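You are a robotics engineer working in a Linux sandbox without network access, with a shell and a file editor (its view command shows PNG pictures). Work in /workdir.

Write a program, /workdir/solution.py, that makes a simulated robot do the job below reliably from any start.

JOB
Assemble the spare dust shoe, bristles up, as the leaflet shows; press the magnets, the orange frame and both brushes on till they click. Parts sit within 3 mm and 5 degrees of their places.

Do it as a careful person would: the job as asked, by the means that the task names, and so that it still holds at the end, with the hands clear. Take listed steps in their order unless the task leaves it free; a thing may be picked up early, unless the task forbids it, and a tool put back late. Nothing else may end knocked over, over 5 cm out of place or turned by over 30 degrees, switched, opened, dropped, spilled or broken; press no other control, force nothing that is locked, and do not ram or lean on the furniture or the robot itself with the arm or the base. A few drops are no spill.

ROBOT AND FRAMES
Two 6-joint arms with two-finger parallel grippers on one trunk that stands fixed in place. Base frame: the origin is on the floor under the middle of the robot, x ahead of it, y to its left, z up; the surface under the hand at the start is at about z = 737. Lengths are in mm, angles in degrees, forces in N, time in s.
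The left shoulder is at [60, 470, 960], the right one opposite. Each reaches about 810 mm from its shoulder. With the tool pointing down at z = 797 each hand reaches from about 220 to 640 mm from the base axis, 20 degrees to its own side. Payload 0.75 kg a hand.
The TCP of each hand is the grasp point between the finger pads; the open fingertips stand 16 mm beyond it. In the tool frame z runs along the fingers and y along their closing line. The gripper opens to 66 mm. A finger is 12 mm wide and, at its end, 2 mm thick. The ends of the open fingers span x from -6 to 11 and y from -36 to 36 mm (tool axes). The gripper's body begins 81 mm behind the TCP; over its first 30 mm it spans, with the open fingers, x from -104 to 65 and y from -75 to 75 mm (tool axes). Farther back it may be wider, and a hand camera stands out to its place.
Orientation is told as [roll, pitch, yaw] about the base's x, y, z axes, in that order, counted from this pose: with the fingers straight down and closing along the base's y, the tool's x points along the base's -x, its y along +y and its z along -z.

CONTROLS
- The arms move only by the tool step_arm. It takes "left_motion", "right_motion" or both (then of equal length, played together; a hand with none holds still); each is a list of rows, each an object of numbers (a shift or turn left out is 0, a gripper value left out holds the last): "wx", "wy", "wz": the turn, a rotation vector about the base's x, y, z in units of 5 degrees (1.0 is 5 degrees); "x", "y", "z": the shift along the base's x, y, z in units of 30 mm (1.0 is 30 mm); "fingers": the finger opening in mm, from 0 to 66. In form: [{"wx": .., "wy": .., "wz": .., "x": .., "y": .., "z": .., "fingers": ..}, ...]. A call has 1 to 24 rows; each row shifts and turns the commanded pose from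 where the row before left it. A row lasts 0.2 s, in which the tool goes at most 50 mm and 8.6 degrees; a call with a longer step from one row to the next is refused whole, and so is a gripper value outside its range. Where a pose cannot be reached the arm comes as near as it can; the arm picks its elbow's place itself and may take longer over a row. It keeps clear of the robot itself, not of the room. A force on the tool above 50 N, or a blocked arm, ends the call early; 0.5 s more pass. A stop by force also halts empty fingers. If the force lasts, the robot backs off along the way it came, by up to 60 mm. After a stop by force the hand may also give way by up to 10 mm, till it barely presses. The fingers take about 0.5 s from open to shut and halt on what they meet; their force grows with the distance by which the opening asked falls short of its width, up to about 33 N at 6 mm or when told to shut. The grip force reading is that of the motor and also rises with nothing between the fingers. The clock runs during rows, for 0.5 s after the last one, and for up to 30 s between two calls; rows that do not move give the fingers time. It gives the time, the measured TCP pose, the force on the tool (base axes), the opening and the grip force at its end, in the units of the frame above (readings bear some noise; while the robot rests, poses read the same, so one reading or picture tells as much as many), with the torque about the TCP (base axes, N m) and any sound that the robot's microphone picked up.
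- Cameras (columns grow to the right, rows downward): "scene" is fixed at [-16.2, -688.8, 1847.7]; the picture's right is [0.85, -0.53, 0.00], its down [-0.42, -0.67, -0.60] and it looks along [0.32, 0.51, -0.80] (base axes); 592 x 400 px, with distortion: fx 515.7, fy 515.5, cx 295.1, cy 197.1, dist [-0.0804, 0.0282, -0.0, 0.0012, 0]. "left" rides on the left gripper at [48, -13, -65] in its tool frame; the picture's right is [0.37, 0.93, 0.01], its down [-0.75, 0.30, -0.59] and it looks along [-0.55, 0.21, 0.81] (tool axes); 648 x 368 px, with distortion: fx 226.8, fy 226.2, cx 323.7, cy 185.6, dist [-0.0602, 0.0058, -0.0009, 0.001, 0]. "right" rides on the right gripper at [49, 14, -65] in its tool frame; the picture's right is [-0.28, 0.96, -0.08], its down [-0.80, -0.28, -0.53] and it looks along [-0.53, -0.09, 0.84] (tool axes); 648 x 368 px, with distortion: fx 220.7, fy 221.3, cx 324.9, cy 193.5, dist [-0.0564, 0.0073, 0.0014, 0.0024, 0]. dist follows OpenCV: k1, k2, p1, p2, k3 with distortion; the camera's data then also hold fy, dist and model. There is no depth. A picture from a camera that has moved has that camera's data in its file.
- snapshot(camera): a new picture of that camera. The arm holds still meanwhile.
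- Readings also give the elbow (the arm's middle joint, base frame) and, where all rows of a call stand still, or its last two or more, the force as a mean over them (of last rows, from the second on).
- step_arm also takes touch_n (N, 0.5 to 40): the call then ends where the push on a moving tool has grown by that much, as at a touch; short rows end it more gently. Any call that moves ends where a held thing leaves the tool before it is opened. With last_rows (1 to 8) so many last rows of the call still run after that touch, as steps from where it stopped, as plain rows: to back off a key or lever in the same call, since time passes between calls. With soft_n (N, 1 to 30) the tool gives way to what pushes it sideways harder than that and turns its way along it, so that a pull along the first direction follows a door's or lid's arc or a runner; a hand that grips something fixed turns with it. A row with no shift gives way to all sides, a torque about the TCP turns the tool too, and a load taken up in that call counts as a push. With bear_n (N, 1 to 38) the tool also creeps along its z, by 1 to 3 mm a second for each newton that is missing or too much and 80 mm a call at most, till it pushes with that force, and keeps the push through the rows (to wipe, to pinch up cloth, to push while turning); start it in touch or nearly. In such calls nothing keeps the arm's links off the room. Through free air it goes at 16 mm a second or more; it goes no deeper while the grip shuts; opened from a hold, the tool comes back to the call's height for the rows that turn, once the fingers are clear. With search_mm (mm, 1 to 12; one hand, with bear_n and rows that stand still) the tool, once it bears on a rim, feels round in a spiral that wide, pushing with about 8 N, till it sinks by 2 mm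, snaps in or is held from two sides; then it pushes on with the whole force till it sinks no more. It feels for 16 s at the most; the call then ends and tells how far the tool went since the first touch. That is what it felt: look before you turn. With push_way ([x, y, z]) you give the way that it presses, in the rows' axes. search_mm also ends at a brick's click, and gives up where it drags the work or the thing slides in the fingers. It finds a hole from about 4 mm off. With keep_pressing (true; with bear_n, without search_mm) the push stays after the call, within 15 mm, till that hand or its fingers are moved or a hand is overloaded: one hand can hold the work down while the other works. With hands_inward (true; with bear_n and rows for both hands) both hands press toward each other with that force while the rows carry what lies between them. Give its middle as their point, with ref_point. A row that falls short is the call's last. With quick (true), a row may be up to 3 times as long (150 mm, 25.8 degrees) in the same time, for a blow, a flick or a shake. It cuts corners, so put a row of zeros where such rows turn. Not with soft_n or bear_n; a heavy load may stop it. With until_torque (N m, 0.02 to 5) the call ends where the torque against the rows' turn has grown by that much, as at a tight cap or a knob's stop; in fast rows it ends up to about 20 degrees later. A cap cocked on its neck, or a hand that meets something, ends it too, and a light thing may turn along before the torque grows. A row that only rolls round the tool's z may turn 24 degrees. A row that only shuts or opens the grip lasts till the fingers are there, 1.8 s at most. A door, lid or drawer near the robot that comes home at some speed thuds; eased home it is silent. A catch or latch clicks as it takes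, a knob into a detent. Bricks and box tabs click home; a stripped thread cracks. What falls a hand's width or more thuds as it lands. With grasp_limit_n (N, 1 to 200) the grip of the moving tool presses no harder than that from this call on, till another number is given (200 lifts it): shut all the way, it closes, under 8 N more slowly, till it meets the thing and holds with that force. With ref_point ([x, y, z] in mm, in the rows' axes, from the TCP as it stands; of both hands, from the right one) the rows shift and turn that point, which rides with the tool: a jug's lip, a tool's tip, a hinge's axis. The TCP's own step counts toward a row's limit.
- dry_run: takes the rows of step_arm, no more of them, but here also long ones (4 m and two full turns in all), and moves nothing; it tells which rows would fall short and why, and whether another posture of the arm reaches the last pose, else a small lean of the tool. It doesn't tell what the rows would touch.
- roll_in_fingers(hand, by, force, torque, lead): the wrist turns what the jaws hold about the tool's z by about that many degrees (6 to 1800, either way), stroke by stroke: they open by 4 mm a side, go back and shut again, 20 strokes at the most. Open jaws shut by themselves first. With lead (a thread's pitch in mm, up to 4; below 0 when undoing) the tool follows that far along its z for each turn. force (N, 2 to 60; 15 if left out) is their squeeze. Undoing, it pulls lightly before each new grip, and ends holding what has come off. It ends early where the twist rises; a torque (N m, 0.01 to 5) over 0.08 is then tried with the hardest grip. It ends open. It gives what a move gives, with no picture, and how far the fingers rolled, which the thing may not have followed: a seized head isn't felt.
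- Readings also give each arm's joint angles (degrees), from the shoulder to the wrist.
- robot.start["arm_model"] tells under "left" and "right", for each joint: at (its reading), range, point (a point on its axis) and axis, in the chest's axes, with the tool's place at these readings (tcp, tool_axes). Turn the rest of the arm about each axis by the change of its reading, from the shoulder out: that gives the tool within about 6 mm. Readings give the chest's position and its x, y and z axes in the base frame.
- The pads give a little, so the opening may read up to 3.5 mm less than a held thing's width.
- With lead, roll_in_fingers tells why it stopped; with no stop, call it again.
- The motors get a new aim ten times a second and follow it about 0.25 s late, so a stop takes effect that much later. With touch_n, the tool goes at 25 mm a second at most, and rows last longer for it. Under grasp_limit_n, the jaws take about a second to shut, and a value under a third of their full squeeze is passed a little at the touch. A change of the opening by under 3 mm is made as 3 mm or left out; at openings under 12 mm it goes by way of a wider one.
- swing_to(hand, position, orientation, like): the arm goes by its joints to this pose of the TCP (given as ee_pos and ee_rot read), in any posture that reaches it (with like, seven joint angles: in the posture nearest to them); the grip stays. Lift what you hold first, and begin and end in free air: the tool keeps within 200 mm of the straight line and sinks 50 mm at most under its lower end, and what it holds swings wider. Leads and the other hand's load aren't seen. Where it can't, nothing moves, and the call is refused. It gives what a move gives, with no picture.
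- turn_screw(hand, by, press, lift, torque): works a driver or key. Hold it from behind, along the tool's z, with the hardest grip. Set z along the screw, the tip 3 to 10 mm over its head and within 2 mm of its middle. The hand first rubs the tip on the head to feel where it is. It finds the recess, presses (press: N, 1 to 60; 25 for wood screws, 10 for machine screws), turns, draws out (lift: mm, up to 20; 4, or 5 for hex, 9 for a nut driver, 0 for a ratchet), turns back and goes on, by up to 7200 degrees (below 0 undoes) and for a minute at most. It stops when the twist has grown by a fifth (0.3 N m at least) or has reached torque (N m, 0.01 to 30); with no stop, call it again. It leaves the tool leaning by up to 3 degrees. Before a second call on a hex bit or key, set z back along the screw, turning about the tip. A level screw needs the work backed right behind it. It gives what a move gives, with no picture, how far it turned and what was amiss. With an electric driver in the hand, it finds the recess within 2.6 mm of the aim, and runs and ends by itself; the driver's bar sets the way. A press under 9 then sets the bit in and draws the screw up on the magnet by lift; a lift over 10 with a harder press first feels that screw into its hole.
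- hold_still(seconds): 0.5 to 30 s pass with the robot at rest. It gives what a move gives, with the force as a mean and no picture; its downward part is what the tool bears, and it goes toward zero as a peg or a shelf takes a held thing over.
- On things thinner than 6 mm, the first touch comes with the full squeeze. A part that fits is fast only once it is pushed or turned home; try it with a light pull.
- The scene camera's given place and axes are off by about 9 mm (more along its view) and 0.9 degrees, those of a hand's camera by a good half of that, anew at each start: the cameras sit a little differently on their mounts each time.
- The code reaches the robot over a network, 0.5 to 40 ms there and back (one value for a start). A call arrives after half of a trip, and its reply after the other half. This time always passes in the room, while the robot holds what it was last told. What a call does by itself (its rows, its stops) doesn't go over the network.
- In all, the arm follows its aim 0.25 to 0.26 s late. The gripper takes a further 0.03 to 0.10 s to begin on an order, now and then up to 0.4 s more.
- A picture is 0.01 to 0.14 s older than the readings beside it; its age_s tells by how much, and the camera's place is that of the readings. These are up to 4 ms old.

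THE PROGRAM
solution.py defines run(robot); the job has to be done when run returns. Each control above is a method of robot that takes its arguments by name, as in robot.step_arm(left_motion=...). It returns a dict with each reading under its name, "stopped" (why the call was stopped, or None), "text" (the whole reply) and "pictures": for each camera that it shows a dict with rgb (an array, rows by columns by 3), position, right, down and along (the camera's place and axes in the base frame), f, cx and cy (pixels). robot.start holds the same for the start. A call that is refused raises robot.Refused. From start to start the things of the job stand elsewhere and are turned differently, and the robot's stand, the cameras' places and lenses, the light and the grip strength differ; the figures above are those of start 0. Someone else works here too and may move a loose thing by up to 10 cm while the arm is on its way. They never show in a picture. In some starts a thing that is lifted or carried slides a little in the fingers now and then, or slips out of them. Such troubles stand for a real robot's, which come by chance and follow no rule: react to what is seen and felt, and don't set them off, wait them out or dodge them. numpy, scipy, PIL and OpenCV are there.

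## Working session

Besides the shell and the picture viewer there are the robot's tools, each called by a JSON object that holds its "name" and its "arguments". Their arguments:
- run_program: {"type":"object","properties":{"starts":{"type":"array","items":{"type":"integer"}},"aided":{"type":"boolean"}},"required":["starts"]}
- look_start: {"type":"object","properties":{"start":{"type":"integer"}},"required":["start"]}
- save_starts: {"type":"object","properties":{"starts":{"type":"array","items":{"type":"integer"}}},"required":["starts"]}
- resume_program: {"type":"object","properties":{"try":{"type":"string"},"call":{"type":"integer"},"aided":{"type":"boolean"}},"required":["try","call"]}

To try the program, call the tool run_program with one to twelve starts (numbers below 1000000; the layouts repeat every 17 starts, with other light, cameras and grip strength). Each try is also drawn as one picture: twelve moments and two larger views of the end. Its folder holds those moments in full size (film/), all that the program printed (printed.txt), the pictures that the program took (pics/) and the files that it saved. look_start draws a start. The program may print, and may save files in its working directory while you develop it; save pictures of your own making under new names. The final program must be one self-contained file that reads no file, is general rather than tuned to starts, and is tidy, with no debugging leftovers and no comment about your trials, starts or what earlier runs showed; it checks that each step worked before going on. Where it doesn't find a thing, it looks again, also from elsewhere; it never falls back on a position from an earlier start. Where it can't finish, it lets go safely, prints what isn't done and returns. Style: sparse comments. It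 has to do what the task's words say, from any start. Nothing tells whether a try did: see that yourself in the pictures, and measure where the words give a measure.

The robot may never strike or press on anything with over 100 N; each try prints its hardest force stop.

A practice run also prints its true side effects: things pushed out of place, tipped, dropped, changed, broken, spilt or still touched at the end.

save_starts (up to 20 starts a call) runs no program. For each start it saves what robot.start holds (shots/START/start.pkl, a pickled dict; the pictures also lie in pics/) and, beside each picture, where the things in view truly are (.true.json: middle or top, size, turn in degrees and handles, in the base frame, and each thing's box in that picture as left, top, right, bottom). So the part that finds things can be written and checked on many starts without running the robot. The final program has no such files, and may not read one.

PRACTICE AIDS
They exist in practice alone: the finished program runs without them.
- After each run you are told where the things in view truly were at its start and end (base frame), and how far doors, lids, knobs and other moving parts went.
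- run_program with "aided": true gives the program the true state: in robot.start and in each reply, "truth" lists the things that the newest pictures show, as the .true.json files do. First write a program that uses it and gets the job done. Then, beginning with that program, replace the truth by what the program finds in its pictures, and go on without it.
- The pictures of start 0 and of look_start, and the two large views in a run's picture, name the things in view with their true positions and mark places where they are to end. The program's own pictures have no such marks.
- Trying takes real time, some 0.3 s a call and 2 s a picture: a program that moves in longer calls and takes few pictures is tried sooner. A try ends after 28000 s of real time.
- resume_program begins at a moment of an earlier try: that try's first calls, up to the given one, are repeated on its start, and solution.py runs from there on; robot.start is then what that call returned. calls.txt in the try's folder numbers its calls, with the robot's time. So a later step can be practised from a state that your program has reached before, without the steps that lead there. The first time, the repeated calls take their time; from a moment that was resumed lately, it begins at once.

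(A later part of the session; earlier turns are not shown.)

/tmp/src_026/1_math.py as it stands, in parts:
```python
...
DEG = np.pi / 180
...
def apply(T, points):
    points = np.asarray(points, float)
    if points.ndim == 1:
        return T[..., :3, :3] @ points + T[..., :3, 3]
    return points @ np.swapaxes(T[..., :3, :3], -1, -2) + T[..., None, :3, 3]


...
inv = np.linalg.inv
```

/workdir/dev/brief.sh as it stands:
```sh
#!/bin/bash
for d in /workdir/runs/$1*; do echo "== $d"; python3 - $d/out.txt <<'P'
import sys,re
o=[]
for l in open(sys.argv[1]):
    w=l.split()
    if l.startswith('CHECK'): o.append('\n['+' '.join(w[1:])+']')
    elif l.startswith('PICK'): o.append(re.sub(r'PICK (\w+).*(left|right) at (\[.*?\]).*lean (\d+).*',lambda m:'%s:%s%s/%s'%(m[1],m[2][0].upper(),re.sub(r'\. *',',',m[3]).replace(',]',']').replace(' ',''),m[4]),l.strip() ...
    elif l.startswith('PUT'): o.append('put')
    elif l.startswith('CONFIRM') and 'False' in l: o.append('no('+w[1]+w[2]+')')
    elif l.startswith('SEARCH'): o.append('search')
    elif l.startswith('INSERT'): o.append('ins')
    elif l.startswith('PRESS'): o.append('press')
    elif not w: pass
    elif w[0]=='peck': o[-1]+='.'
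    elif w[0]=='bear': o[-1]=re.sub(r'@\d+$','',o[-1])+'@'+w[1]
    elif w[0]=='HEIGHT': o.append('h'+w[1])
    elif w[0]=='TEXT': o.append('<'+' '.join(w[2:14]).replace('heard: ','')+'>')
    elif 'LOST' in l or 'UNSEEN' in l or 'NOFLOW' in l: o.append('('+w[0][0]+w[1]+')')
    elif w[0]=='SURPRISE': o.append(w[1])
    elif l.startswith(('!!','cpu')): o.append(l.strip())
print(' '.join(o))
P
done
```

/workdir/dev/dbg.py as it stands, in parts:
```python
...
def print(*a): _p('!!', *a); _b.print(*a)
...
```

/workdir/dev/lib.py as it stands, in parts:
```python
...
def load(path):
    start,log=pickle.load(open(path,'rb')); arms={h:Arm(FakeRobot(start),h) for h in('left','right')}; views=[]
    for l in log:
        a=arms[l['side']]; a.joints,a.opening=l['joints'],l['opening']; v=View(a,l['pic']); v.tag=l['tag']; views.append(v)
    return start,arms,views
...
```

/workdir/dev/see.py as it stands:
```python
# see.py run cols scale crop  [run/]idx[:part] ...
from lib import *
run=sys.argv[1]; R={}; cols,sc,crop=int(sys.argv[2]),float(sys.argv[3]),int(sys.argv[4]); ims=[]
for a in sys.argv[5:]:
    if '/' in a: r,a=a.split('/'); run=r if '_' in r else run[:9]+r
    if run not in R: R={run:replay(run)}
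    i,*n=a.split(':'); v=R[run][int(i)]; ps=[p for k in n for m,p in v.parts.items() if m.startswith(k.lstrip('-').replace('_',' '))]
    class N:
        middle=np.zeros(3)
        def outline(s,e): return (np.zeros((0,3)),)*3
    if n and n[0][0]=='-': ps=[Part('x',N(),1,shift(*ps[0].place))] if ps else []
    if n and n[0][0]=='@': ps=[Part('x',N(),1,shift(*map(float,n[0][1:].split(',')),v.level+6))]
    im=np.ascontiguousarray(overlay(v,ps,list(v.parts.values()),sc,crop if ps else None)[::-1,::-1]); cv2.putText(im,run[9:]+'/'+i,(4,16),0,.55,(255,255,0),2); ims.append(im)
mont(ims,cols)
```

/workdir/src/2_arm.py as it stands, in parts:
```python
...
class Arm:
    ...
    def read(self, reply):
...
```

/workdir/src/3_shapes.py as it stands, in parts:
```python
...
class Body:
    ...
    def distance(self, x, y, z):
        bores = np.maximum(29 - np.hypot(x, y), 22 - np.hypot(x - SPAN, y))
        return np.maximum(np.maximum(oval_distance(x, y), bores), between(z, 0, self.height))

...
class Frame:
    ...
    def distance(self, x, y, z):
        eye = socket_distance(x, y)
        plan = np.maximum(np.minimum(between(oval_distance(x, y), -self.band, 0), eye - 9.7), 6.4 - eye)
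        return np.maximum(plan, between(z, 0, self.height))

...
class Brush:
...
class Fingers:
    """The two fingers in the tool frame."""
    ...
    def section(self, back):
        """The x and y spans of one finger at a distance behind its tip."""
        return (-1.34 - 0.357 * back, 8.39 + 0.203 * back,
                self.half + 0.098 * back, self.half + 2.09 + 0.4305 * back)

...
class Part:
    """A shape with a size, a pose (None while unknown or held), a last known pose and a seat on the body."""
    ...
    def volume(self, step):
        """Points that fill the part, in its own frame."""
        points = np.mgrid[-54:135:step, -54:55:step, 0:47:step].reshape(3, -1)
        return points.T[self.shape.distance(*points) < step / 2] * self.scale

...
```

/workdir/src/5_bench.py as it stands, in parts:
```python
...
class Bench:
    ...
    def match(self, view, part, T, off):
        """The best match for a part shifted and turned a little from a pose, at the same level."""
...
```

{"name": "run_program", "arguments": {"starts": [16,2,6,12,4,33,19,23,29,32], "aided": true}}

```text
start 16: the program ran to its end; ended at 1593 s after 814 calls; force stops 0; side effects: ds narrow on the floor; picture: runs/027_start16/film.png
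truly, at the start (base frame, mm): dust shoe body middle [513.0, 18.0, 744.0], turned -100.0 degrees; spindle collar middle [391.0, 303.0, 747.0], turned 5.0 degrees; hose grille middle [400.0, -208.0, 747.0], turned 116.0 degrees; magnet plug middle [460.0, -216.0, 742.0], turned 87.0 degrees; brush frame middle [364.0, -77.0, 745.0], turned -107.0 degrees; wide brush middle [498.0, -143.0, 758.0], turned -114.0 degrees; narrow brush middle [441.0, 180.0, 758.0], turned 57.0 degrees; leaflet middle [681.0, 99.0, 870.0], turned -88.0 degrees; jog wheel middle [333.0, 445.0, 747.0], turned -73.0 degrees
truly, at the end (base frame, mm): dust shoe body middle [494.0, 146.0, 744.0], turned -82.0 degrees; spindle collar middle [376.0, 117.0, 747.0], turned -63.0 degrees; hose grille middle [400.0, -208.0, 747.0], turned 116.0 degrees; magnet plug middle [460.0, -216.0, 742.0], turned 87.0 degrees; brush frame middle [364.0, -77.0, 745.0], turned -107.0 degrees; wide brush middle [471.0, -157.0, 758.0], turned -114.0 degrees; jog wheel middle [333.0, 445.0, 747.0], turned -73.0 degrees; crank handle middle [428.0, 478.0, 747.0], turned -108.0 degrees; front shell middle [429.0, 622.0, 743.0], turned -87.0 degrees; selector knob middle [503.0, 474.0, 748.0], turned -64.0 degrees; selector knob middle [576.0, 494.0, 748.0], turned -93.0 degrees
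Trying again: the wide brush has moved.
Trying again: the left hand lost its hold.
Trying again: the narrow brush is not to be found.
Trying again: the narrow brush is not to be found.
Trying again: the narrow brush is not to be found.
Trying again: the narrow brush is not to be found.
Trying again: the narrow brush is not to be found.
Trying again: the narrow brush is not to be found.
Trying again: the narrow brush is not to be found.
Trying again: the narrow brush is not to be found.
Stopped: the narrow brush is not to be found. Not fitted: frame, wide brush, narrow brush, collar, grille, first magnet, second magnet.

start 2: the program ran to its end; ended at 858 s after 493 calls; force stops 0; side effects: none; picture: runs/027_start2/film.png
truly, at the start (base frame, mm): dust shoe body middle [573.0, -4.0, 744.0], turned -82.0 degrees; spindle collar middle [469.0, 125.0, 747.0], turned -27.0 degrees; hose grille middle [399.0, -274.0, 746.0], turned 1.0 degrees; magnet plug middle [346.0, 15.0, 742.0], turned -31.0 degrees; magnet plug middle [424.0, -208.0, 742.0], turned -49.0 degrees; brush frame middle [424.0, -8.0, 744.0], turned -103.0 degrees; wide brush middle [595.0, 208.0, 758.0], turned 98.0 degrees; narrow brush middle [551.0, -201.0, 758.0], turned 20.0 degrees
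truly, at the end (base frame, mm): dust shoe body middle [419.0, 276.0, 744.0], turned 93.0 degrees; spindle collar middle [421.0, 237.0, 751.0], turned -157.0 degrees; hose grille middle [417.0, 324.0, 756.0], turned -177.0 degrees; magnet plug middle [447.0, 284.0, 753.0], turned 104.0 degrees; magnet plug middle [391.0, 281.0, 753.0], turned -172.0 degrees; brush frame middle [419.0, 276.0, 760.0], turned 93.0 degrees; wide brush middle [421.0, 234.0, 784.0], turned 93.0 degrees; narrow brush middle [417.0, 325.0, 784.0], turned 93.0 degrees; jog wheel middle [397.0, 467.0, 747.0], turned -45.0 degrees; controller case middle [481.0, 616.0, 746.0], turned -80.0 degrees; crank handle middle [527.0, 378.0, 747.0], turned -113.0 degrees; front shell middle [549.0, 522.0, 743.0], turned -83.0 degrees; selector knob middle [561.0, 455.0, 748.0], turned -106.0 degrees
Trying again: the left hand lost its hold.
The dust shoe is assembled.

start 6: the program ran to its end; ended at 972 s after 580 calls; force stops 0; side effects: none; picture: runs/027_start6/film.png
truly, at the start (base frame, mm): dust shoe body middle [545.0, 104.0, 750.0], turned -92.0 degrees; spindle collar middle [573.0, -66.0, 752.0], turned -9.0 degrees; hose grille middle [484.0, 333.0, 752.0], turned -2.0 degrees; magnet plug middle [467.0, -34.0, 748.0], turned -167.0 degrees; magnet plug middle [350.0, -36.0, 748.0], turned 116.0 degrees; brush frame middle [423.0, 138.0, 750.0], turned -89.0 degrees; wide brush middle [589.0, 299.0, 763.0], turned -82.0 degrees; narrow brush middle [449.0, -115.0, 763.0], turned 157.0 degrees; jog wheel middle [521.0, 511.0, 754.0], turned -43.0 degrees; crank handle middle [608.0, 506.0, 753.0], turned -59.0 degrees; selector knob middle [658.0,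 436.0, 754.0], turned -147.0 degrees; front shell middle [594.0, 625.0, 749.0], turned -96.0 degrees; leaflet middle [773.0, 47.0, 875.0], turned -97.0 degrees; selector knob middle [678.0, 548.0, 754.0], turned -94.0 degrees
truly, at the end (base frame, mm): dust shoe body middle [495.0, 358.0, 750.0], turned -117.0 degrees; spindle collar middle [513.0, 392.0, 756.0], turned -167.0 degrees; hose grille middle [475.0, 317.0, 762.0], turned 66.0 degrees; magnet plug middle [516.0, 341.0, 759.0], turned 123.0 degrees; magnet plug middle [469.0, 365.0, 759.0], turned 131.0 degrees; brush frame middle [495.0, 358.0, 765.0], turned -117.0 degrees; wide brush middle [514.0, 395.0, 788.0], turned -117.0 degrees; narrow brush middle [474.0, 316.0, 788.0], turned -117.0 degrees; jog wheel middle [521.0, 511.0, 754.0], turned -43.0 degrees; crank handle middle [608.0, 506.0, 753.0], turned -59.0 degrees; front shell middle [594.0, 625.0, 749.0], turned -96.0 degrees; selector knob middle [658.0, 436.0, 754.0], turned -147.0 degrees
Trying again: the first magnet does not go in.
The dust shoe is assembled.

start 12: the program ran to its end; ended at 833 s after 490 calls; force stops 0; side effects: none; picture: runs/027_start12/film.png
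truly, at the start (base frame, mm): dust shoe body middle [425.0, 59.0, 754.0], turned -85.0 degrees; spindle collar middle [433.0, 383.0, 757.0], turned 68.0 degrees; hose grille middle [290.0, -46.0, 756.0], turned 4.0 degrees; magnet plug middle [331.0, -162.0, 752.0], turned 116.0 degrees; magnet plug middle [473.0, 202.0, 752.0], turned -138.0 degrees; brush frame middle [300.0, 94.0, 754.0], turned -90.0 degrees; wide brush middle [362.0, 289.0, 768.0], turned 40.0 degrees; narrow brush middle [396.0, -121.0, 768.0], turned -60.0 degrees; jog wheel middle [341.0, 484.0, 757.0], turned -72.0 degrees; selector knob middle [500.0, 479.0, 757.0], turned -111.0 degrees; crank handle middle [506.0, 546.0, 756.0], turned -39.0 degrees; selector knob middle [547.0, 515.0, 757.0], turned -48.0 degrees; leaflet middle [644.0, 98.0, 878.0], turned -94.0 degrees; front shell middle [419.0, 634.0, 752.0], turned -99.0 degrees; controller case middle [416.0, 728.0, 756.0], turned -96.0 degrees
truly, at the end (base frame, mm): dust shoe body middle [372.0, 267.0, 754.0], turned 105.0 degrees; spindle collar middle [382.0, 229.0, 761.0], turned -101.0 degrees; hose grille middle [359.0, 313.0, 766.0], turned 105.0 degrees; magnet plug middle [397.0, 280.0, 763.0], turned 83.0 degrees; magnet plug middle [343.0, 266.0, 763.0], turned -5.0 degrees; brush frame middle [372.0, 267.0, 770.0], turned 105.0 degrees; wide brush middle [383.0, 226.0, 794.0], turned 105.0 degrees; narrow brush middle [359.0, 314.0, 794.0], turned 105.0 degrees; jog wheel middle [341.0, 484.0, 757.0], turned -72.0 degrees; front shell middle [419.0, 634.0, 752.0], turned -99.0 degrees; selector knob middle [500.0, 479.0, 757.0], turned -111.0 degrees; crank handle middle [506.0, 546.0, 756.0], turned -39.0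 degrees; selector knob middle [547.0, 515.0, 757.0], turned -48.0 degrees; controller case middle [416.0, 728.0, 756.0], turned -96.0 degrees
The dust shoe is assembled.

start 4: the program ran to its end; ended at 2028 s after 1170 calls; force stops 0; side effects: none; picture: runs/027_start4/film.png
truly, at the start (base frame, mm): dust shoe body middle [461.0, 158.0, 747.0], turned -78.0 degrees; spindle collar middle [274.0, 334.0, 750.0], turned 48.0 degrees; hose grille middle [321.0, -35.0, 749.0], turned -176.0 degrees; magnet plug middle [377.0, -17.0, 745.0], turned -13.0 degrees; magnet plug middle [377.0, -80.0, 745.0], turned 122.0 degrees; brush frame middle [317.0, 127.0, 747.0], turned -94.0 degrees; wide brush middle [421.0, 383.0, 761.0], turned 88.0 degrees; narrow brush middle [458.0, -68.0, 761.0], turned 162.0 degrees; selector knob middle [500.0, 500.0, 751.0], turned -46.0 degrees; selector knob middle [437.0, 524.0, 751.0], turned -105.0 degrees; crank handle middle [417.0, 574.0, 750.0], turned -124.0 degrees; jog wheel middle [271.0, 561.0, 751.0], turned -102.0 degrees; front shell middle [337.0, 650.0, 746.0], turned -89.0 degrees; leaflet middle [658.0, 130.0, 872.0], turned -83.0 degrees; leaflet middle [583.0, 767.0, 872.0], turned -83.0 degrees
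truly, at the end (base frame, mm): dust shoe body middle [397.0, 260.0, 747.0], turned -56.0 degrees; spindle collar middle [375.0, 292.0, 754.0], turned -99.0 degrees; hose grille middle [425.0, 219.0, 759.0], turned -11.0 degrees; magnet plug middle [424.0, 270.0, 756.0], turned -38.0 degrees; brush frame middle [397.0, 260.0, 763.0], turned -56.0 degrees; wide brush middle [373.0, 295.0, 787.0], turned -56.0 degrees; narrow brush middle [427.0, 213.0, 791.0], turned -71.0 degrees; jog wheel middle [271.0, 561.0, 751.0], turned -102.0 degrees; selector knob middle [437.0, 524.0, 751.0], turned -105.0 degrees; crank handle middle [417.0, 574.0, 750.0], turned -124.0 degrees; front shell middle [337.0, 650.0, 746.0], turned -89.0 degrees; selector knob middle [500.0, 500.0, 751.0], turned -46.0 degrees; controller case middle [342.0, 749.0, 750.0], turned -83.0 degrees; leaflet middle [583.0, 767.0, 872.0], turned -83.0 degrees
Trying again: the second magnet is not where it was.
Trying again: the narrow brush is not home.
Trying again: the frame is not to be found.
Trying again: the frame is not to be found.
Trying again: the frame is not to be found.
Trying again: the frame is not to be found.
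Trying again: the frame is not to be found.
Trying again: the frame is not to be found.
Trying again: the frame is not to be found.
Trying again: the frame is not to be found.
Trying again: the frame is not to be found.
Stopped: the frame is not to be found. Not fitted: narrow brush.

start 33: the program ran to its end; ended at 918 s after 532 calls; force stops 0; side effects: none; picture: runs/027_start33/film.png
truly, at the start (base frame, mm): dust shoe body middle [513.0, 18.0, 744.0], turned -100.0 degrees; spindle collar middle [391.0, 303.0, 747.0], turned 5.0 degrees; hose grille middle [400.0, -208.0, 747.0], turned 116.0 degrees; magnet plug middle [460.0, -216.0, 742.0], turned 87.0 degrees; magnet plug middle [600.0, -150.0, 742.0], turned 129.0 degrees; brush frame middle [364.0, -77.0, 745.0], turned -107.0 degrees; wide brush middle [498.0, -143.0, 758.0], turned -114.0 degrees; narrow brush middle [441.0, 180.0, 758.0], turned 57.0 degrees; leaflet middle [681.0, 99.0, 870.0], turned -88.0 degrees; jog wheel middle [333.0, 445.0, 747.0], turned -73.0 degrees
truly, at the end (base frame, mm): dust shoe body middle [386.0, 164.0, 744.0], turned 88.0 degrees; spindle collar middle [385.0, 127.0, 751.0], turned -133.0 degrees; hose grille middle [389.0, 209.0, 756.0], turned 42.0 degrees; magnet plug middle [361.0, 171.0, 753.0], turned -140.0 degrees; magnet plug middle [412.0, 169.0, 753.0], turned 135.0 degrees; brush frame middle [386.0, 164.0, 760.0], turned 88.0 degrees; wide brush middle [385.0, 124.0, 782.0], turned 88.0 degrees; narrow brush middle [388.0, 209.0, 782.0], turned 88.0 degrees; jog wheel middle [333.0, 445.0, 747.0], turned -73.0 degrees; crank handle middle [428.0, 478.0, 747.0], turned -108.0 degrees; front shell middle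 [429.0, 622.0, 743.0], turned -87.0 degrees; selector knob middle [503.0, 474.0, 748.0], turned -64.0 degrees; controller case middle [406.0, 713.0, 746.0], turned -91.0 degrees; selector knob middle [576.0, 494.0, 748.0], turned -93.0 degrees; circuit board middle [430.0, 774.0, 754.0], turned -85.0 degrees
The dust shoe is assembled.

start 19: the program ran to its end; ended at 810 s after 466 calls; force stops 0; side effects: none; picture: runs/027_start19/film.png
truly, at the start (base frame, mm): dust shoe body middle [573.0, -4.0, 744.0], turned -82.0 degrees; spindle collar middle [469.0, 125.0, 747.0], turned -27.0 degrees; hose grille middle [399.0, -274.0, 746.0], turned 1.0 degrees; magnet plug middle [346.0, 15.0, 742.0], turned -31.0 degrees; magnet plug middle [424.0, -208.0, 742.0], turned -49.0 degrees; brush frame middle [424.0, -8.0, 744.0], turned -103.0 degrees; wide brush middle [595.0, 208.0, 758.0], turned 98.0 degrees; narrow brush middle [551.0, -201.0, 758.0], turned 20.0 degrees; crank handle middle [527.0, 378.0, 747.0], turned -113.0 degrees; jog wheel middle [397.0, 467.0, 747.0], turned -45.0 degrees; selector knob middle [561.0, 455.0, 748.0], turned -106.0 degrees; selector knob middle [673.0, 366.0, 748.0], turned -129.0 degrees; leaflet middle [770.0, -25.0, 869.0], turned -89.0 degrees
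truly, at the end (base frame, mm): dust shoe body middle [426.0, 277.0, 744.0], turned 75.0 degrees; spindle collar middle [416.0, 239.0, 751.0], turned -80.0 degrees; hose grille middle [438.0, 324.0, 756.0], turned -149.0 degrees; magnet plug middle [454.0, 276.0, 753.0], turned -170.0 degrees; magnet plug middle [400.0, 290.0, 753.0], turned -151.0 degrees; brush frame middle [426.0, 277.0, 760.0], turned 75.0 degrees; wide brush middle [414.0, 236.0, 784.0], turned 75.0 degrees; narrow brush middle [439.0, 324.0, 784.0], turned 74.0 degrees; jog wheel middle [397.0, 467.0, 747.0], turned -45.0 degrees; controller case middle [481.0, 616.0, 746.0], turned -80.0 degrees; front shell middle [549.0, 522.0, 743.0], turned -83.0 degrees
The dust shoe is assembled.

start 23: the program ran to its end; ended at 915 s after 529 calls; force stops 0; side effects: none; picture: runs/027_start23/film.png
truly, at the start (base frame, mm): dust shoe body middle [545.0, 104.0, 750.0], turned -92.0 degrees; spindle collar middle [573.0, -66.0, 752.0], turned -9.0 degrees; hose grille middle [484.0, 333.0, 752.0], turned -2.0 degrees; magnet plug middle [467.0, -34.0, 748.0], turned -167.0 degrees; magnet plug middle [350.0, -36.0, 748.0], turned 116.0 degrees; brush frame middle [423.0, 138.0, 750.0], turned -89.0 degrees; wide brush middle [589.0, 299.0, 763.0], turned -82.0 degrees; narrow brush middle [449.0, -115.0, 763.0], turned 157.0 degrees; jog wheel middle [521.0, 511.0, 754.0], turned -43.0 degrees; crank handle middle [608.0, 506.0, 753.0], turned -59.0 degrees; selector knob middle [658.0, 436.0, 754.0], turned -147.0 degrees
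truly, at the end (base frame, mm): dust shoe body middle [469.0, 350.0, 750.0], turned 51.0 degrees; spindle collar middle [445.0, 321.0, 756.0], turned -101.0 degrees; hose grille middle [498.0, 386.0, 762.0], turned 48.0 degrees; magnet plug middle [452.0, 372.0, 759.0], turned 142.0 degrees; magnet plug middle [493.0, 338.0, 759.0], turned 112.0 degrees; brush frame middle [469.0, 350.0, 765.0], turned 50.0 degrees; wide brush middle [442.0, 319.0, 788.0], turned 50.0 degrees; narrow brush middle [499.0, 386.0, 788.0], turned 50.0 degrees; jog wheel middle [521.0, 511.0, 754.0], turned -43.0 degrees; crank handle middle [608.0, 506.0, 753.0], turned -59.0 degrees; front shell middle [594.0, 625.0, 749.0], turned -96.0 degrees; selector knob middle [658.0, 436.0, 754.0], turned -147.0 degrees
Trying again: the narrow brush has moved.
The dust shoe is assembled.

start 29: the program ran to its end; ended at 869 s after 505 calls; force stops 0; side effects: none; picture: runs/027_start29/film.png
truly, at the start (base frame, mm): dust shoe body middle [425.0, 59.0, 754.0], turned -85.0 degrees; spindle collar middle [433.0, 383.0, 757.0], turned 68.0 degrees; hose grille middle [290.0, -46.0, 756.0], turned 4.0 degrees; magnet plug middle [331.0, -162.0, 752.0], turned 116.0 degrees; magnet plug middle [473.0, 202.0, 752.0], turned -138.0 degrees; brush frame middle [300.0, 94.0, 754.0], turned -90.0 degrees; wide brush middle [362.0, 289.0, 768.0], turned 40.0 degrees; narrow brush middle [396.0, -121.0, 768.0], turned -60.0 degrees; selector knob middle [500.0, 479.0, 757.0], turned -111.0 degrees; jog wheel middle [341.0, 484.0, 757.0], turned -72.0 degrees; leaflet middle [644.0, 98.0, 878.0], turned -94.0 degrees; selector knob middle [548.0, 515.0, 757.0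], turned -48.0 degrees; crank handle middle [506.0, 546.0, 756.0], turned -39.0 degrees; front shell middle [419.0, 634.0, 752.0], turned -99.0 degrees
truly, at the end (base frame, mm): dust shoe body middle [377.0, 279.0, 754.0], turned -61.0 degrees; spindle collar middle [358.0, 313.0, 761.0], turned -83.0 degrees; hose grille middle [400.0, 237.0, 766.0], turned 75.0 degrees; magnet plug middle [356.0, 260.0, 763.0], turned -59.0 degrees; magnet plug middle [404.0, 287.0, 763.0], turned -66.0 degrees; brush frame middle [377.0, 279.0, 770.0], turned -61.0 degrees; wide brush middle [356.0, 316.0, 794.0], turned -61.0 degrees; narrow brush middle [401.0, 237.0, 794.0], turned -60.0 degrees; jog wheel middle [341.0, 484.0, 757.0], turned -72.0 degrees; front shell middle [419.0, 634.0, 752.0], turned -99.0 degrees; selector knob middle [500.0, 479.0, 757.0], turned -111.0 degrees; crank handle middle [506.0, 546.0, 756.0], turned -39.0 degrees; selector knob middle [548.0, 515.0, 757.0], turned -48.0 degrees; controller case middle [416.0, 728.0, 756.0], turned -96.0 degrees
The dust shoe is assembled.

start 32: the program ran to its end; ended at 840 s after 489 calls; force stops 0; side effects: none; picture: runs/027_start32/film.png
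truly, at the start (base frame, mm): dust shoe body middle [486.0, 78.0, 757.0], turned -92.0 degrees; spindle collar middle [516.0, 234.0, 760.0], turned -82.0 degrees; hose grille middle [360.0, -185.0, 759.0], turned 0.0 degrees; magnet plug middle [277.0, 92.0, 755.0], turned -71.0 degrees; magnet plug middle [577.0, 70.0, 755.0], turned 135.0 degrees; brush frame middle [354.0, 101.0, 757.0], turned -107.0 degrees; wide brush middle [512.0, 362.0, 770.0], turned -88.0 degrees; narrow brush middle [493.0, -161.0, 770.0], turned -16.0 degrees; jog wheel middle [353.0, 495.0, 760.0], turned -35.0 degrees; selector knob middle [501.0, 458.0, 761.0], turned -54.0 degrees; leaflet middle [703.0, 54.0, 882.0], turned -91.0 degrees; crank handle middle [460.0, 532.0, 760.0], turned -91.0 degrees; selector knob middle [557.0, 511.0, 761.0], turned -88.0 degrees
truly, at the end (base frame, mm): dust shoe body middle [390.0, 296.0, 757.0], turned 87.0 degrees; spindle collar middle [388.0, 259.0, 763.0], turned 98.0 degrees; hose grille middle [392.0, 342.0, 768.0], turned -4.0 degrees; magnet plug middle [416.0, 301.0, 766.0], turned 155.0 degrees; magnet plug middle [364.0, 304.0, 766.0], turned -123.0 degrees; brush frame middle [390.0, 296.0, 772.0], turned 87.0 degrees; wide brush middle [388.0, 256.0, 795.0], turned 87.0 degrees; narrow brush middle [392.0, 343.0, 795.0], turned 87.0 degrees; selector knob middle [501.0, 458.0, 761.0], turned -54.0 degrees; selector knob middle [557.0, 511.0, 761.0], turned -88.0 degrees
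The dust shoe is assembled.
```

```bash
cd /workdir && dev/brief.sh 027_start16 | head -6 | cut -c1-500; sed -n '/CHECKPOINT first/,/not to be/p' runs/027_start16/out.txt | cut -c1-160 | head -50; dev/brief.sh 027_start4 | sed -n 8,13p | cut -c1-500;  sed -n '/CHECKPOINT narrow/,/not to be/p' runs/027_start4/out.txt | cut -c1-160 | head -70
```

```text
== /workdir/runs/027_start16

[first magnet 75 level 736.2 scale 0.924] collar:L[395,303]/0 put body:L[517,18]/36 #26 !! Trying again: the wide brush has moved. 
[recover 102] body:L[517,18]/36 put <stopped in row 12 (left hand): the held thing left the tool;> !! Trying again: the left hand lost its hold. <thud> 
[recover 149] no(#45narrow) no(#56narrow) search search search search search search search search !! Trying again: the narrow brush is not to be found. 
[recover 237] no(#71narrow) no(#71narrow) no(#80narrow) no(#80narrow) search search search search search search search search !! Trying again: the narrow brush is not to be found. 
CHECKPOINT first magnet 75 level 736.2 scale 0.924
PICK collar left at [395. 303.] grip [ 0.  0. 12.] lean 0 call 75
   track #22 collar  [ 0.14 -0.12  0.  ] share 0.72 n 44 
   track #23 collar  [-0.07  0.5   0.  ] share 0.71 n 42 
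   settle x2 [ 1.15 -0.59  0.65 -0.09 -0.25 -0.12]
   held #24 [ 0.56  0.06 -0.59 -0.02 -0.59  0.03]
   width 52.7 closed 51.8 lifted 51.8
PUT collar [414. 123.] -55
   held #25 [-0.05  0.01 -0.15  0.14  0.4  -0.  ]
PICK body left at [517.  18.] grip [45.  2.  8.] lean 36 call 96
   track #26 body  [-0.04  0.22 -0.  ] share 0.98 n 185 
   SURPRISE #26 the wide brush has moved
   width 37.0 closed 51.8 lifted 65.9
!! Trying again: the wide brush has moved.
CHECKPOINT recover 102 
CONFIRM #33 wide brush [ 501. -146.] True Brush [ 474.4 -159.2  739.9] dz 0.0 tilt 0.0
CONFIRM #34 first magnet [ 464. -216.] True LyingMagnet [ 464.3 -216.   741.7] dz 0.0 tilt 0.0
CONFIRM #35 second magnet [ 603. -150.] True LyingMagnet [ 603.1 -149.7  741.7] dz 0.0 tilt 0.0
PICK body left at [517.  18.] grip [45.  2.  8.] lean 36 call 131
   track #36 body  [ 0.03 -0.11 -0.03] share 0.98 n 180 
   track #37 body  [-0.1   0.08  0.01] share 0.99 n 160 
   settle x2 [-0.84  0.93 -0.36  0.35  0.03 -0.05]
   held #38 [-0.8  -0.04 -0.87  0.33 -0.18 -0.49]
   width 37.0 closed 38.2 lifted 37.8
PUT body [405. 312.] 53
   TEXT t=293 stopped in row 12 (left hand): the held thing left the tool; the commanded pose is now the measured one
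!! Trying again: the left hand lost its hold.
   TEXT t=294 heard: thud
CHECKPOINT recover 149 
CONFIRM #45 narrow brush [447. 182.] False Brush
CONFIRM #46 collar [414. 123.] True Collar [380.3 117.  746.3] dz 0.0 tilt 0.0
CONFIRM #47 body [508. 157.] True Body [498.2 146.  751. ] dz 0.0 tilt 0.0
CONFIRM #48 first magnet [ 464. -216.] True LyingMagnet [ 464.6 -215.8  741.7] dz 0.0 tilt 0.0
CONFIRM #49 second magnet [ 603. -150.] True LyingMagnet [ 603.1 -149.9  741.7] dz 0.0 tilt 0.0
CONFIRM #56 narrow brush [447. 182.] False Brush
SEARCH [375. 108. 736.]
SEARCH [483. 102. 736.]
SEARCH [ 450. -147.  736.]
SEARCH [543. 144. 736.]
SEARCH [471. 174. 736.]
SEARCH [336. 441. 736.]
SEARCH [ 609. -105.  736.]
SEARCH [588.  60. 736.]
!! Trying again: the narrow brush is not to be found.
[frame 352] frame:L[310,128]/0 ins..@8 press <snap>@8 h0.6 
[wide brush 398] wide:L[525,420]/0 ins.@8 press@17 <snap>@24 h-17.3 
[narrow brush 447] narrow:L[448,-67]/24 (t#84) (t#85) (h#86) ins (h#87).....@8 press (t#90) h-inf !! Trying again: the narrow brush is not home. 
[recover 496] no(#97frame) no(#105frame) search search search search search search search search !! Trying again: the frame is not to be found. 
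[recover 575] no(#120frame) no(#127frame) search search search search search search search search !! Trying again: the frame is not to be found. 
[recover 649] no(#142frame) no(#149frame) search search search search search search search search !! Trying again: the frame is not to be found. 
CHECKPOINT narrow brush 447 
PICK narrow brush left at [448. -67.] grip [120.  20.   3.] lean 24 call 447
   track #84 narrow brush  LOST share 0.47 n 52 
   track #85 narrow brush  LOST share 0.36 n 33 
   settle x3 [ 0.53  0.71 -0.01  0.18  0.21  0.2 ]
   held #86 UNSEEN
   width 9.9 closed 14.6 lifted 10.6
INSERT narrow brush call 462
   held #87 [-0.34 -0.08 -0.04 -2.98 -0.14 -1.69] NOFLOW
   track #87 frame  [ 0.72 -0.13 -0.09] share 0.90 n 88 
   held #88 [ 0.02 -0.02 -0.09 -0.13  0.18  0.08] flow
   track #88 frame  [-0.07 -0.09  0.05] share 0.78 n 111 
   settle x4 [-0.47  0.11 -1.16 -0.28 -0.07  0.06]
   peck [ 0.18  0.68 -2.36  0.05 -0.1  -0.36] F 6
   peck [-1.06 -2.85 -2.88 -0.16 -0.32  0.17] F 7
   peck [ 0.21 -0.6  -2.55 -0.05 -0.25 -0.3 ] F 6
   peck [-1.82  2.96 -2.1   0.22  0.09  0.15] F 8
   held #89 [ 0.49 -1.24  1.12 -2.17  4.52  0.28] flow
   track #89 frame  [-2.08 -0.18 -1.23] share 0.77 n 113 
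   settle x2 [-0.77  0.03  0.6   0.07  0.24 -0.03]
   peck [-1.95  0.13 -5.71  0.17  0.18  0.03] F 2
   bear 8 [-1.93  0.24 -9.82  0.18  0.11  0.  ] F 13 open 9.6
PRESS narrow brush 82 call 491
   track #90 frame  LOST share 0.75 n 12 
   track #90 body  [-1.78 -0.04  0.24] share 1.00 n 35 
   HEIGHT -inf
!! Trying again: the narrow brush is not home.
CHECKPOINT recover 496 
CONFIRM #97 frame [390. 260.] False Frame
CONFIRM #98 narrow brush [419. 217.] True Brush [420.2 210.7 767.6] dz 34.3 tilt 5.0
CONFIRM #105 frame [390. 260.] False Frame
SEARCH [357. 294. 737.]
SEARCH [405. 279. 737.]
SEARCH [393. 330. 737.]
SEARCH [390. 231. 737.]
SEARCH [438. 216. 737.]
SEARCH [342. 246. 737.]
SEARCH [342. 342. 737.]
SEARCH [432. 528. 737.]
!! Trying again: the frame is not to be found.
```

```bash
cd /workdir/dev && rm -f /tmp/a.png; python3 see.py 027_start4 2 1 0 84:narrow 85:narrow 86:narrow 90:narrow 97:frame 105:frame 2>&1 | tail -3; python3 - <<'E'
import pickle
log=pickle.load(open('/workdir/runs/027_start4/log.pkl','rb'))[1]
for i in (20,60,83,84,85,86,87,88,89,90,97):
    print(i,[(t['name'][:8],t.get('middle'),t['yaw'],t['tilt']) for t in log[i]['truth'] if t['name'] in('narrow brush','brush frame')])
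E
grep -n "narrow" ../runs/027_start4/out.txt | head -5
```

```text
20 [('brush fr', None, -94.0, 0), ('narrow b', None, 162.0, 0)]
60 []
83 [('brush fr', None, -54.0, 0), ('narrow b', None, 162.0, 0)]
84 [('brush fr', None, -54.0, 0), ('narrow b', None, 162.0, 0)]
85 [('brush fr', None, -54.0, 0), ('narrow b', None, 162.0, 0)]
86 [('brush fr', None, -54.0, 0), ('narrow b', None, 159.0, 7)]
87 [('brush fr', None, -54.0, 0), ('narrow b', None, -67.0, 16)]
88 [('brush fr', None, -54.0, 0), ('narrow b', None, -68.0, 18)]
89 [('brush fr', None, -56.0, 0), ('narrow b', None, -69.0, 19)]
90 [('brush fr', None, -56.0, 0), ('narrow b', None, -71.0, 5)]
97 [('brush fr', None, -56.0, 0), ('narrow b', None, -71.0, 5)]
4:CONFIRM #17 narrow brush [448. -66.] True Brush [447.7 -66.5 741.2] dz 0.0 tilt 0.0
163:CHECKPOINT narrow brush 447 
164:PICK narrow brush left at [448. -67.] grip [120.  20.   3.] lean 24 call 447
165:   track #84 narrow brush  LOST share 0.47 n 52 
166:   track #85 narrow brush  LOST share 0.36 n 33 
```

View /tmp/a.png

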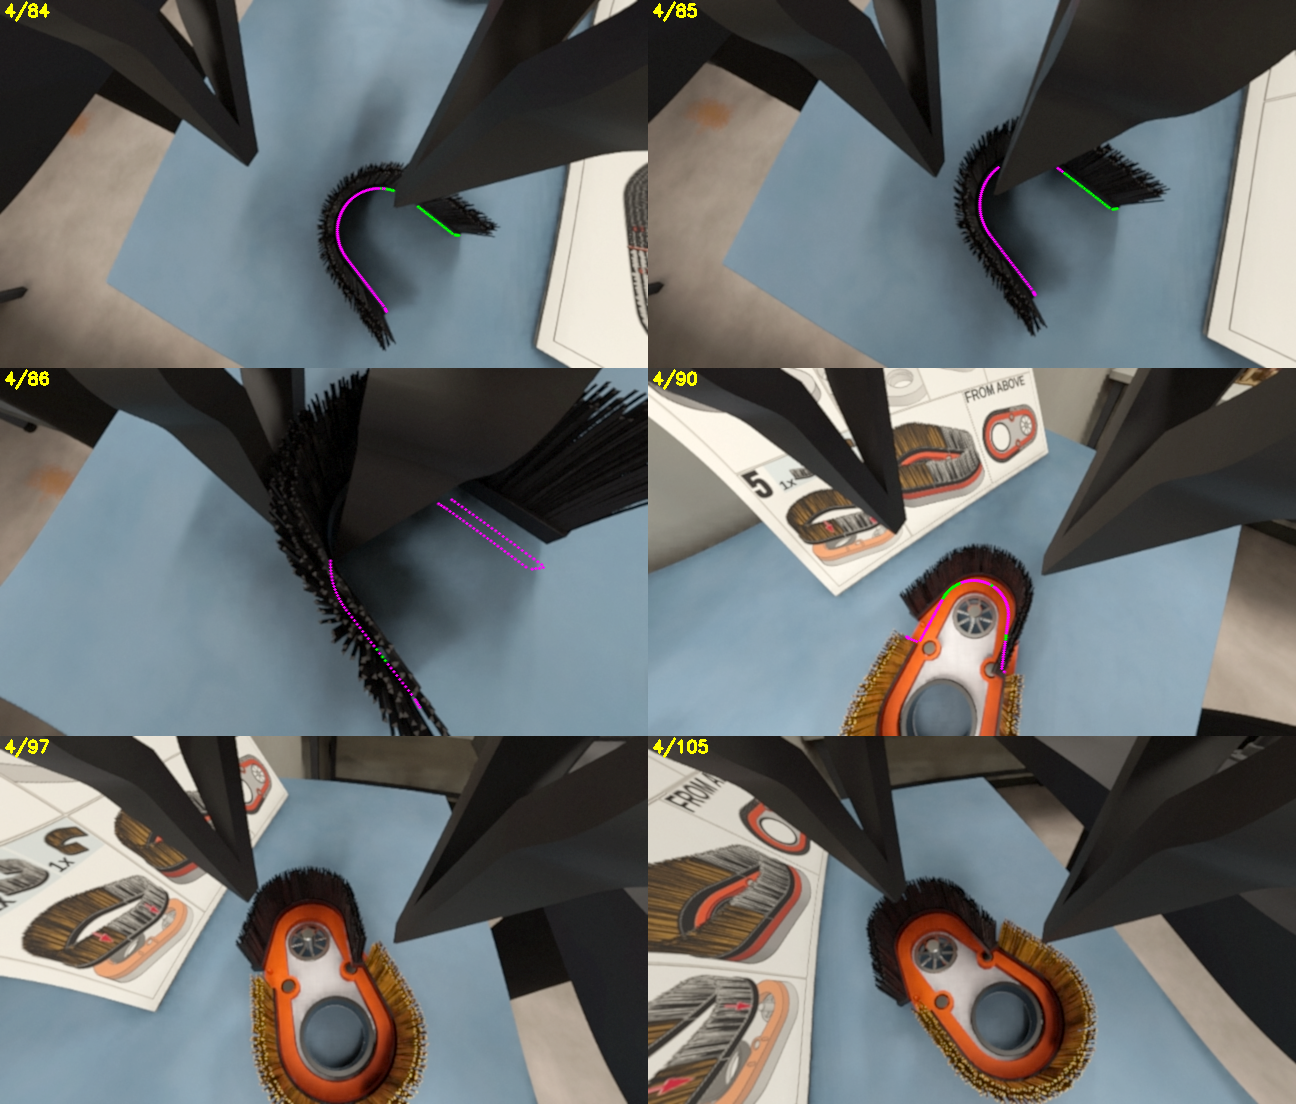

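```bash
cd /workdir/dev && cat > tiltpick.py <<'E'
import sys,re; from lib import *
from multiprocessing import Pool
def one(run):
    out=[]
    try: log=pickle.load(open(f'/workdir/runs/{run}/log.pkl','rb'))[1]
    except Exception: return []
    L=open(f'/workdir/runs/{run}/out.txt').read().split('\n')
    for i,l in enumerate(L):
        m=re.match(r'PICK (\w+ brush) (\w+) .*grip (\[.*\]) lean (\d+)',l)
        if not m: continue
        h=[x for x in L[i+1:i+7] if x.startswith('   held')]
        if not h: continue
        k=int(re.search(r'#(\d+)',h[0])[1]); w=[x for x in L[i+1:i+8] if 'width' in x][0]
        t=[next((x['tilt'] for x in (log[j]['truth'] or []) if x['name']==m[1]),None) for j in (k,k+1)]
        P=log[k]['load'][2]; shape=Brush(45,1) if 'wide' in m[1] else Brush(47,-1); p=Part('x',shape,log[k]['scale'],P)
        pts=apply(P,p.volume(1.0)); pen=-Fingers(10*p.scale).distance(*pts.T).min()
        back=16-pts[:,2]; x0,x1,y0,y1=Fingers(10*p.scale).section(back); ins=(pts[:,0]>x0)&(pts[:,0]<x1)&(back>0)&(abs(pts[:,1])<y1+3)
        pen2=(abs(pts[ins,1])-y0[ins]).max()
        out.append((m[1],np.arcsin(inv(P)[2,0])/DEG,'%s %s %s tilt %s pen %.1f %.1f %s'%(run,m[2],m[3],t,pen,pen2,w.strip())))
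    return out
runs=[r.split('/')[-1] for a in sys.argv[1:] for r in sorted(glob.glob(f'/workdir/runs/{a}*'))]
with Pool(4) as p:
    for n,a,s in sorted(sum(p.map(one,runs),[])): print(n[0],'%.0f'%a,s)
E
python3 tiltpick.py 025 026 027 | awk '{ if ($2!="0" && $2!="-0") print; else {z[$1" "$(NF-10)" "$(NF-9)" "int($(NF-6))]++} } END {for (k in z) print k, z[k]}'
```

```text
n -24 026_start11 right [105.  32.   3.] tilt [1, 4] pen 4.6 6.0 width 9.8 closed 9.4 lifted 9.2
n -12 025_start15 right [83. 36.  2.] tilt [0, 0] pen 0.8 0.9 width 9.4 closed 8.3 lifted 8.3
n 12 025_start14 left [ 88. -38.   3.] tilt [0, 1] pen 0.9 1.0 width 9.9 closed 8.8 lifted 8.8
n 24 027_start4 left [120.  20.   3.] tilt [7, 16] pen 9.2 22.9 width 9.9 closed 14.6 lifted 10.6
w -24 026_start16 right [-38. -21.   3.] tilt [7, 7] pen 4.0 9.2 width 9.2 closed 9.0 lifted 9.0
w -24 025_start16 right [-37.  23.   3.] tilt [4, 17] pen 4.0 7.3 width 9.2 closed 9.0 lifted 8.6
w -24 025_start16 right [-42. -12.   3.] tilt [2, 11] pen 4.1 10.1 width 9.2 closed 9.7 lifted 9.7
w -24 025_start16 right [-43.   1.   3.] tilt [2, 12] pen 4.9 11.1 width 9.2 closed 9.7 lifted 9.7
w -24 027_start33 right [-38. -21.   3.] tilt [None, None] pen 3.9 9.0 width 9.2 closed 9.1 lifted 8.9
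w -12 026_start2 left [ 19. -45.   3.] tilt [4, 6] pen 0.4 0.4 width 9.9 closed 8.2 lifted 8.2
w -12 026_start5 right [18. 42.  2.] tilt [0, 0] pen 0.4 0.4 width 9.3 closed 7.8 lifted 7.8
w 12 027_start2 left [-24.  40.   3.] tilt [4, 4] pen 3.1 6.3 width 9.9 closed 9.0 lifted 9.0
w 12 026_start2 left [-24.  40.   3.] tilt [2, 2] pen 2.6 5.3 width 9.9 closed 9.5 lifted 9.5
w 24 026_start16 left [-38.  21.   3.] tilt [18, 19] pen 8.0 22.0 width 9.2 closed 9.0 lifted 9.0
w [0, 0] 0 11
n [0, 2] 1 2
n [2, 2] 1 2
w [0, 1] 0 13
n [1, 2] 1 1
w [0, 1] 1 1
w [1, 1] 0 1
w [0, 2] 0 4
n [1, 7] 2 1
n [0, 0] 0 3
w [0, 7] 0 2
n [1, 3] 2 1
n [0, 0] 1 2
n [0, 5] 1 1
n [1, 0] 1 1
n [1, 1] 1 3
n [2, 0] 2 1
n [0, 1] 0 6
n [1, 1] 2 6
n [2, 1] 1 1
n [0, 1] 1 3
n [1, 1] 3 1
n [0, 2] 0 1
n [2, 1] 2 3
```

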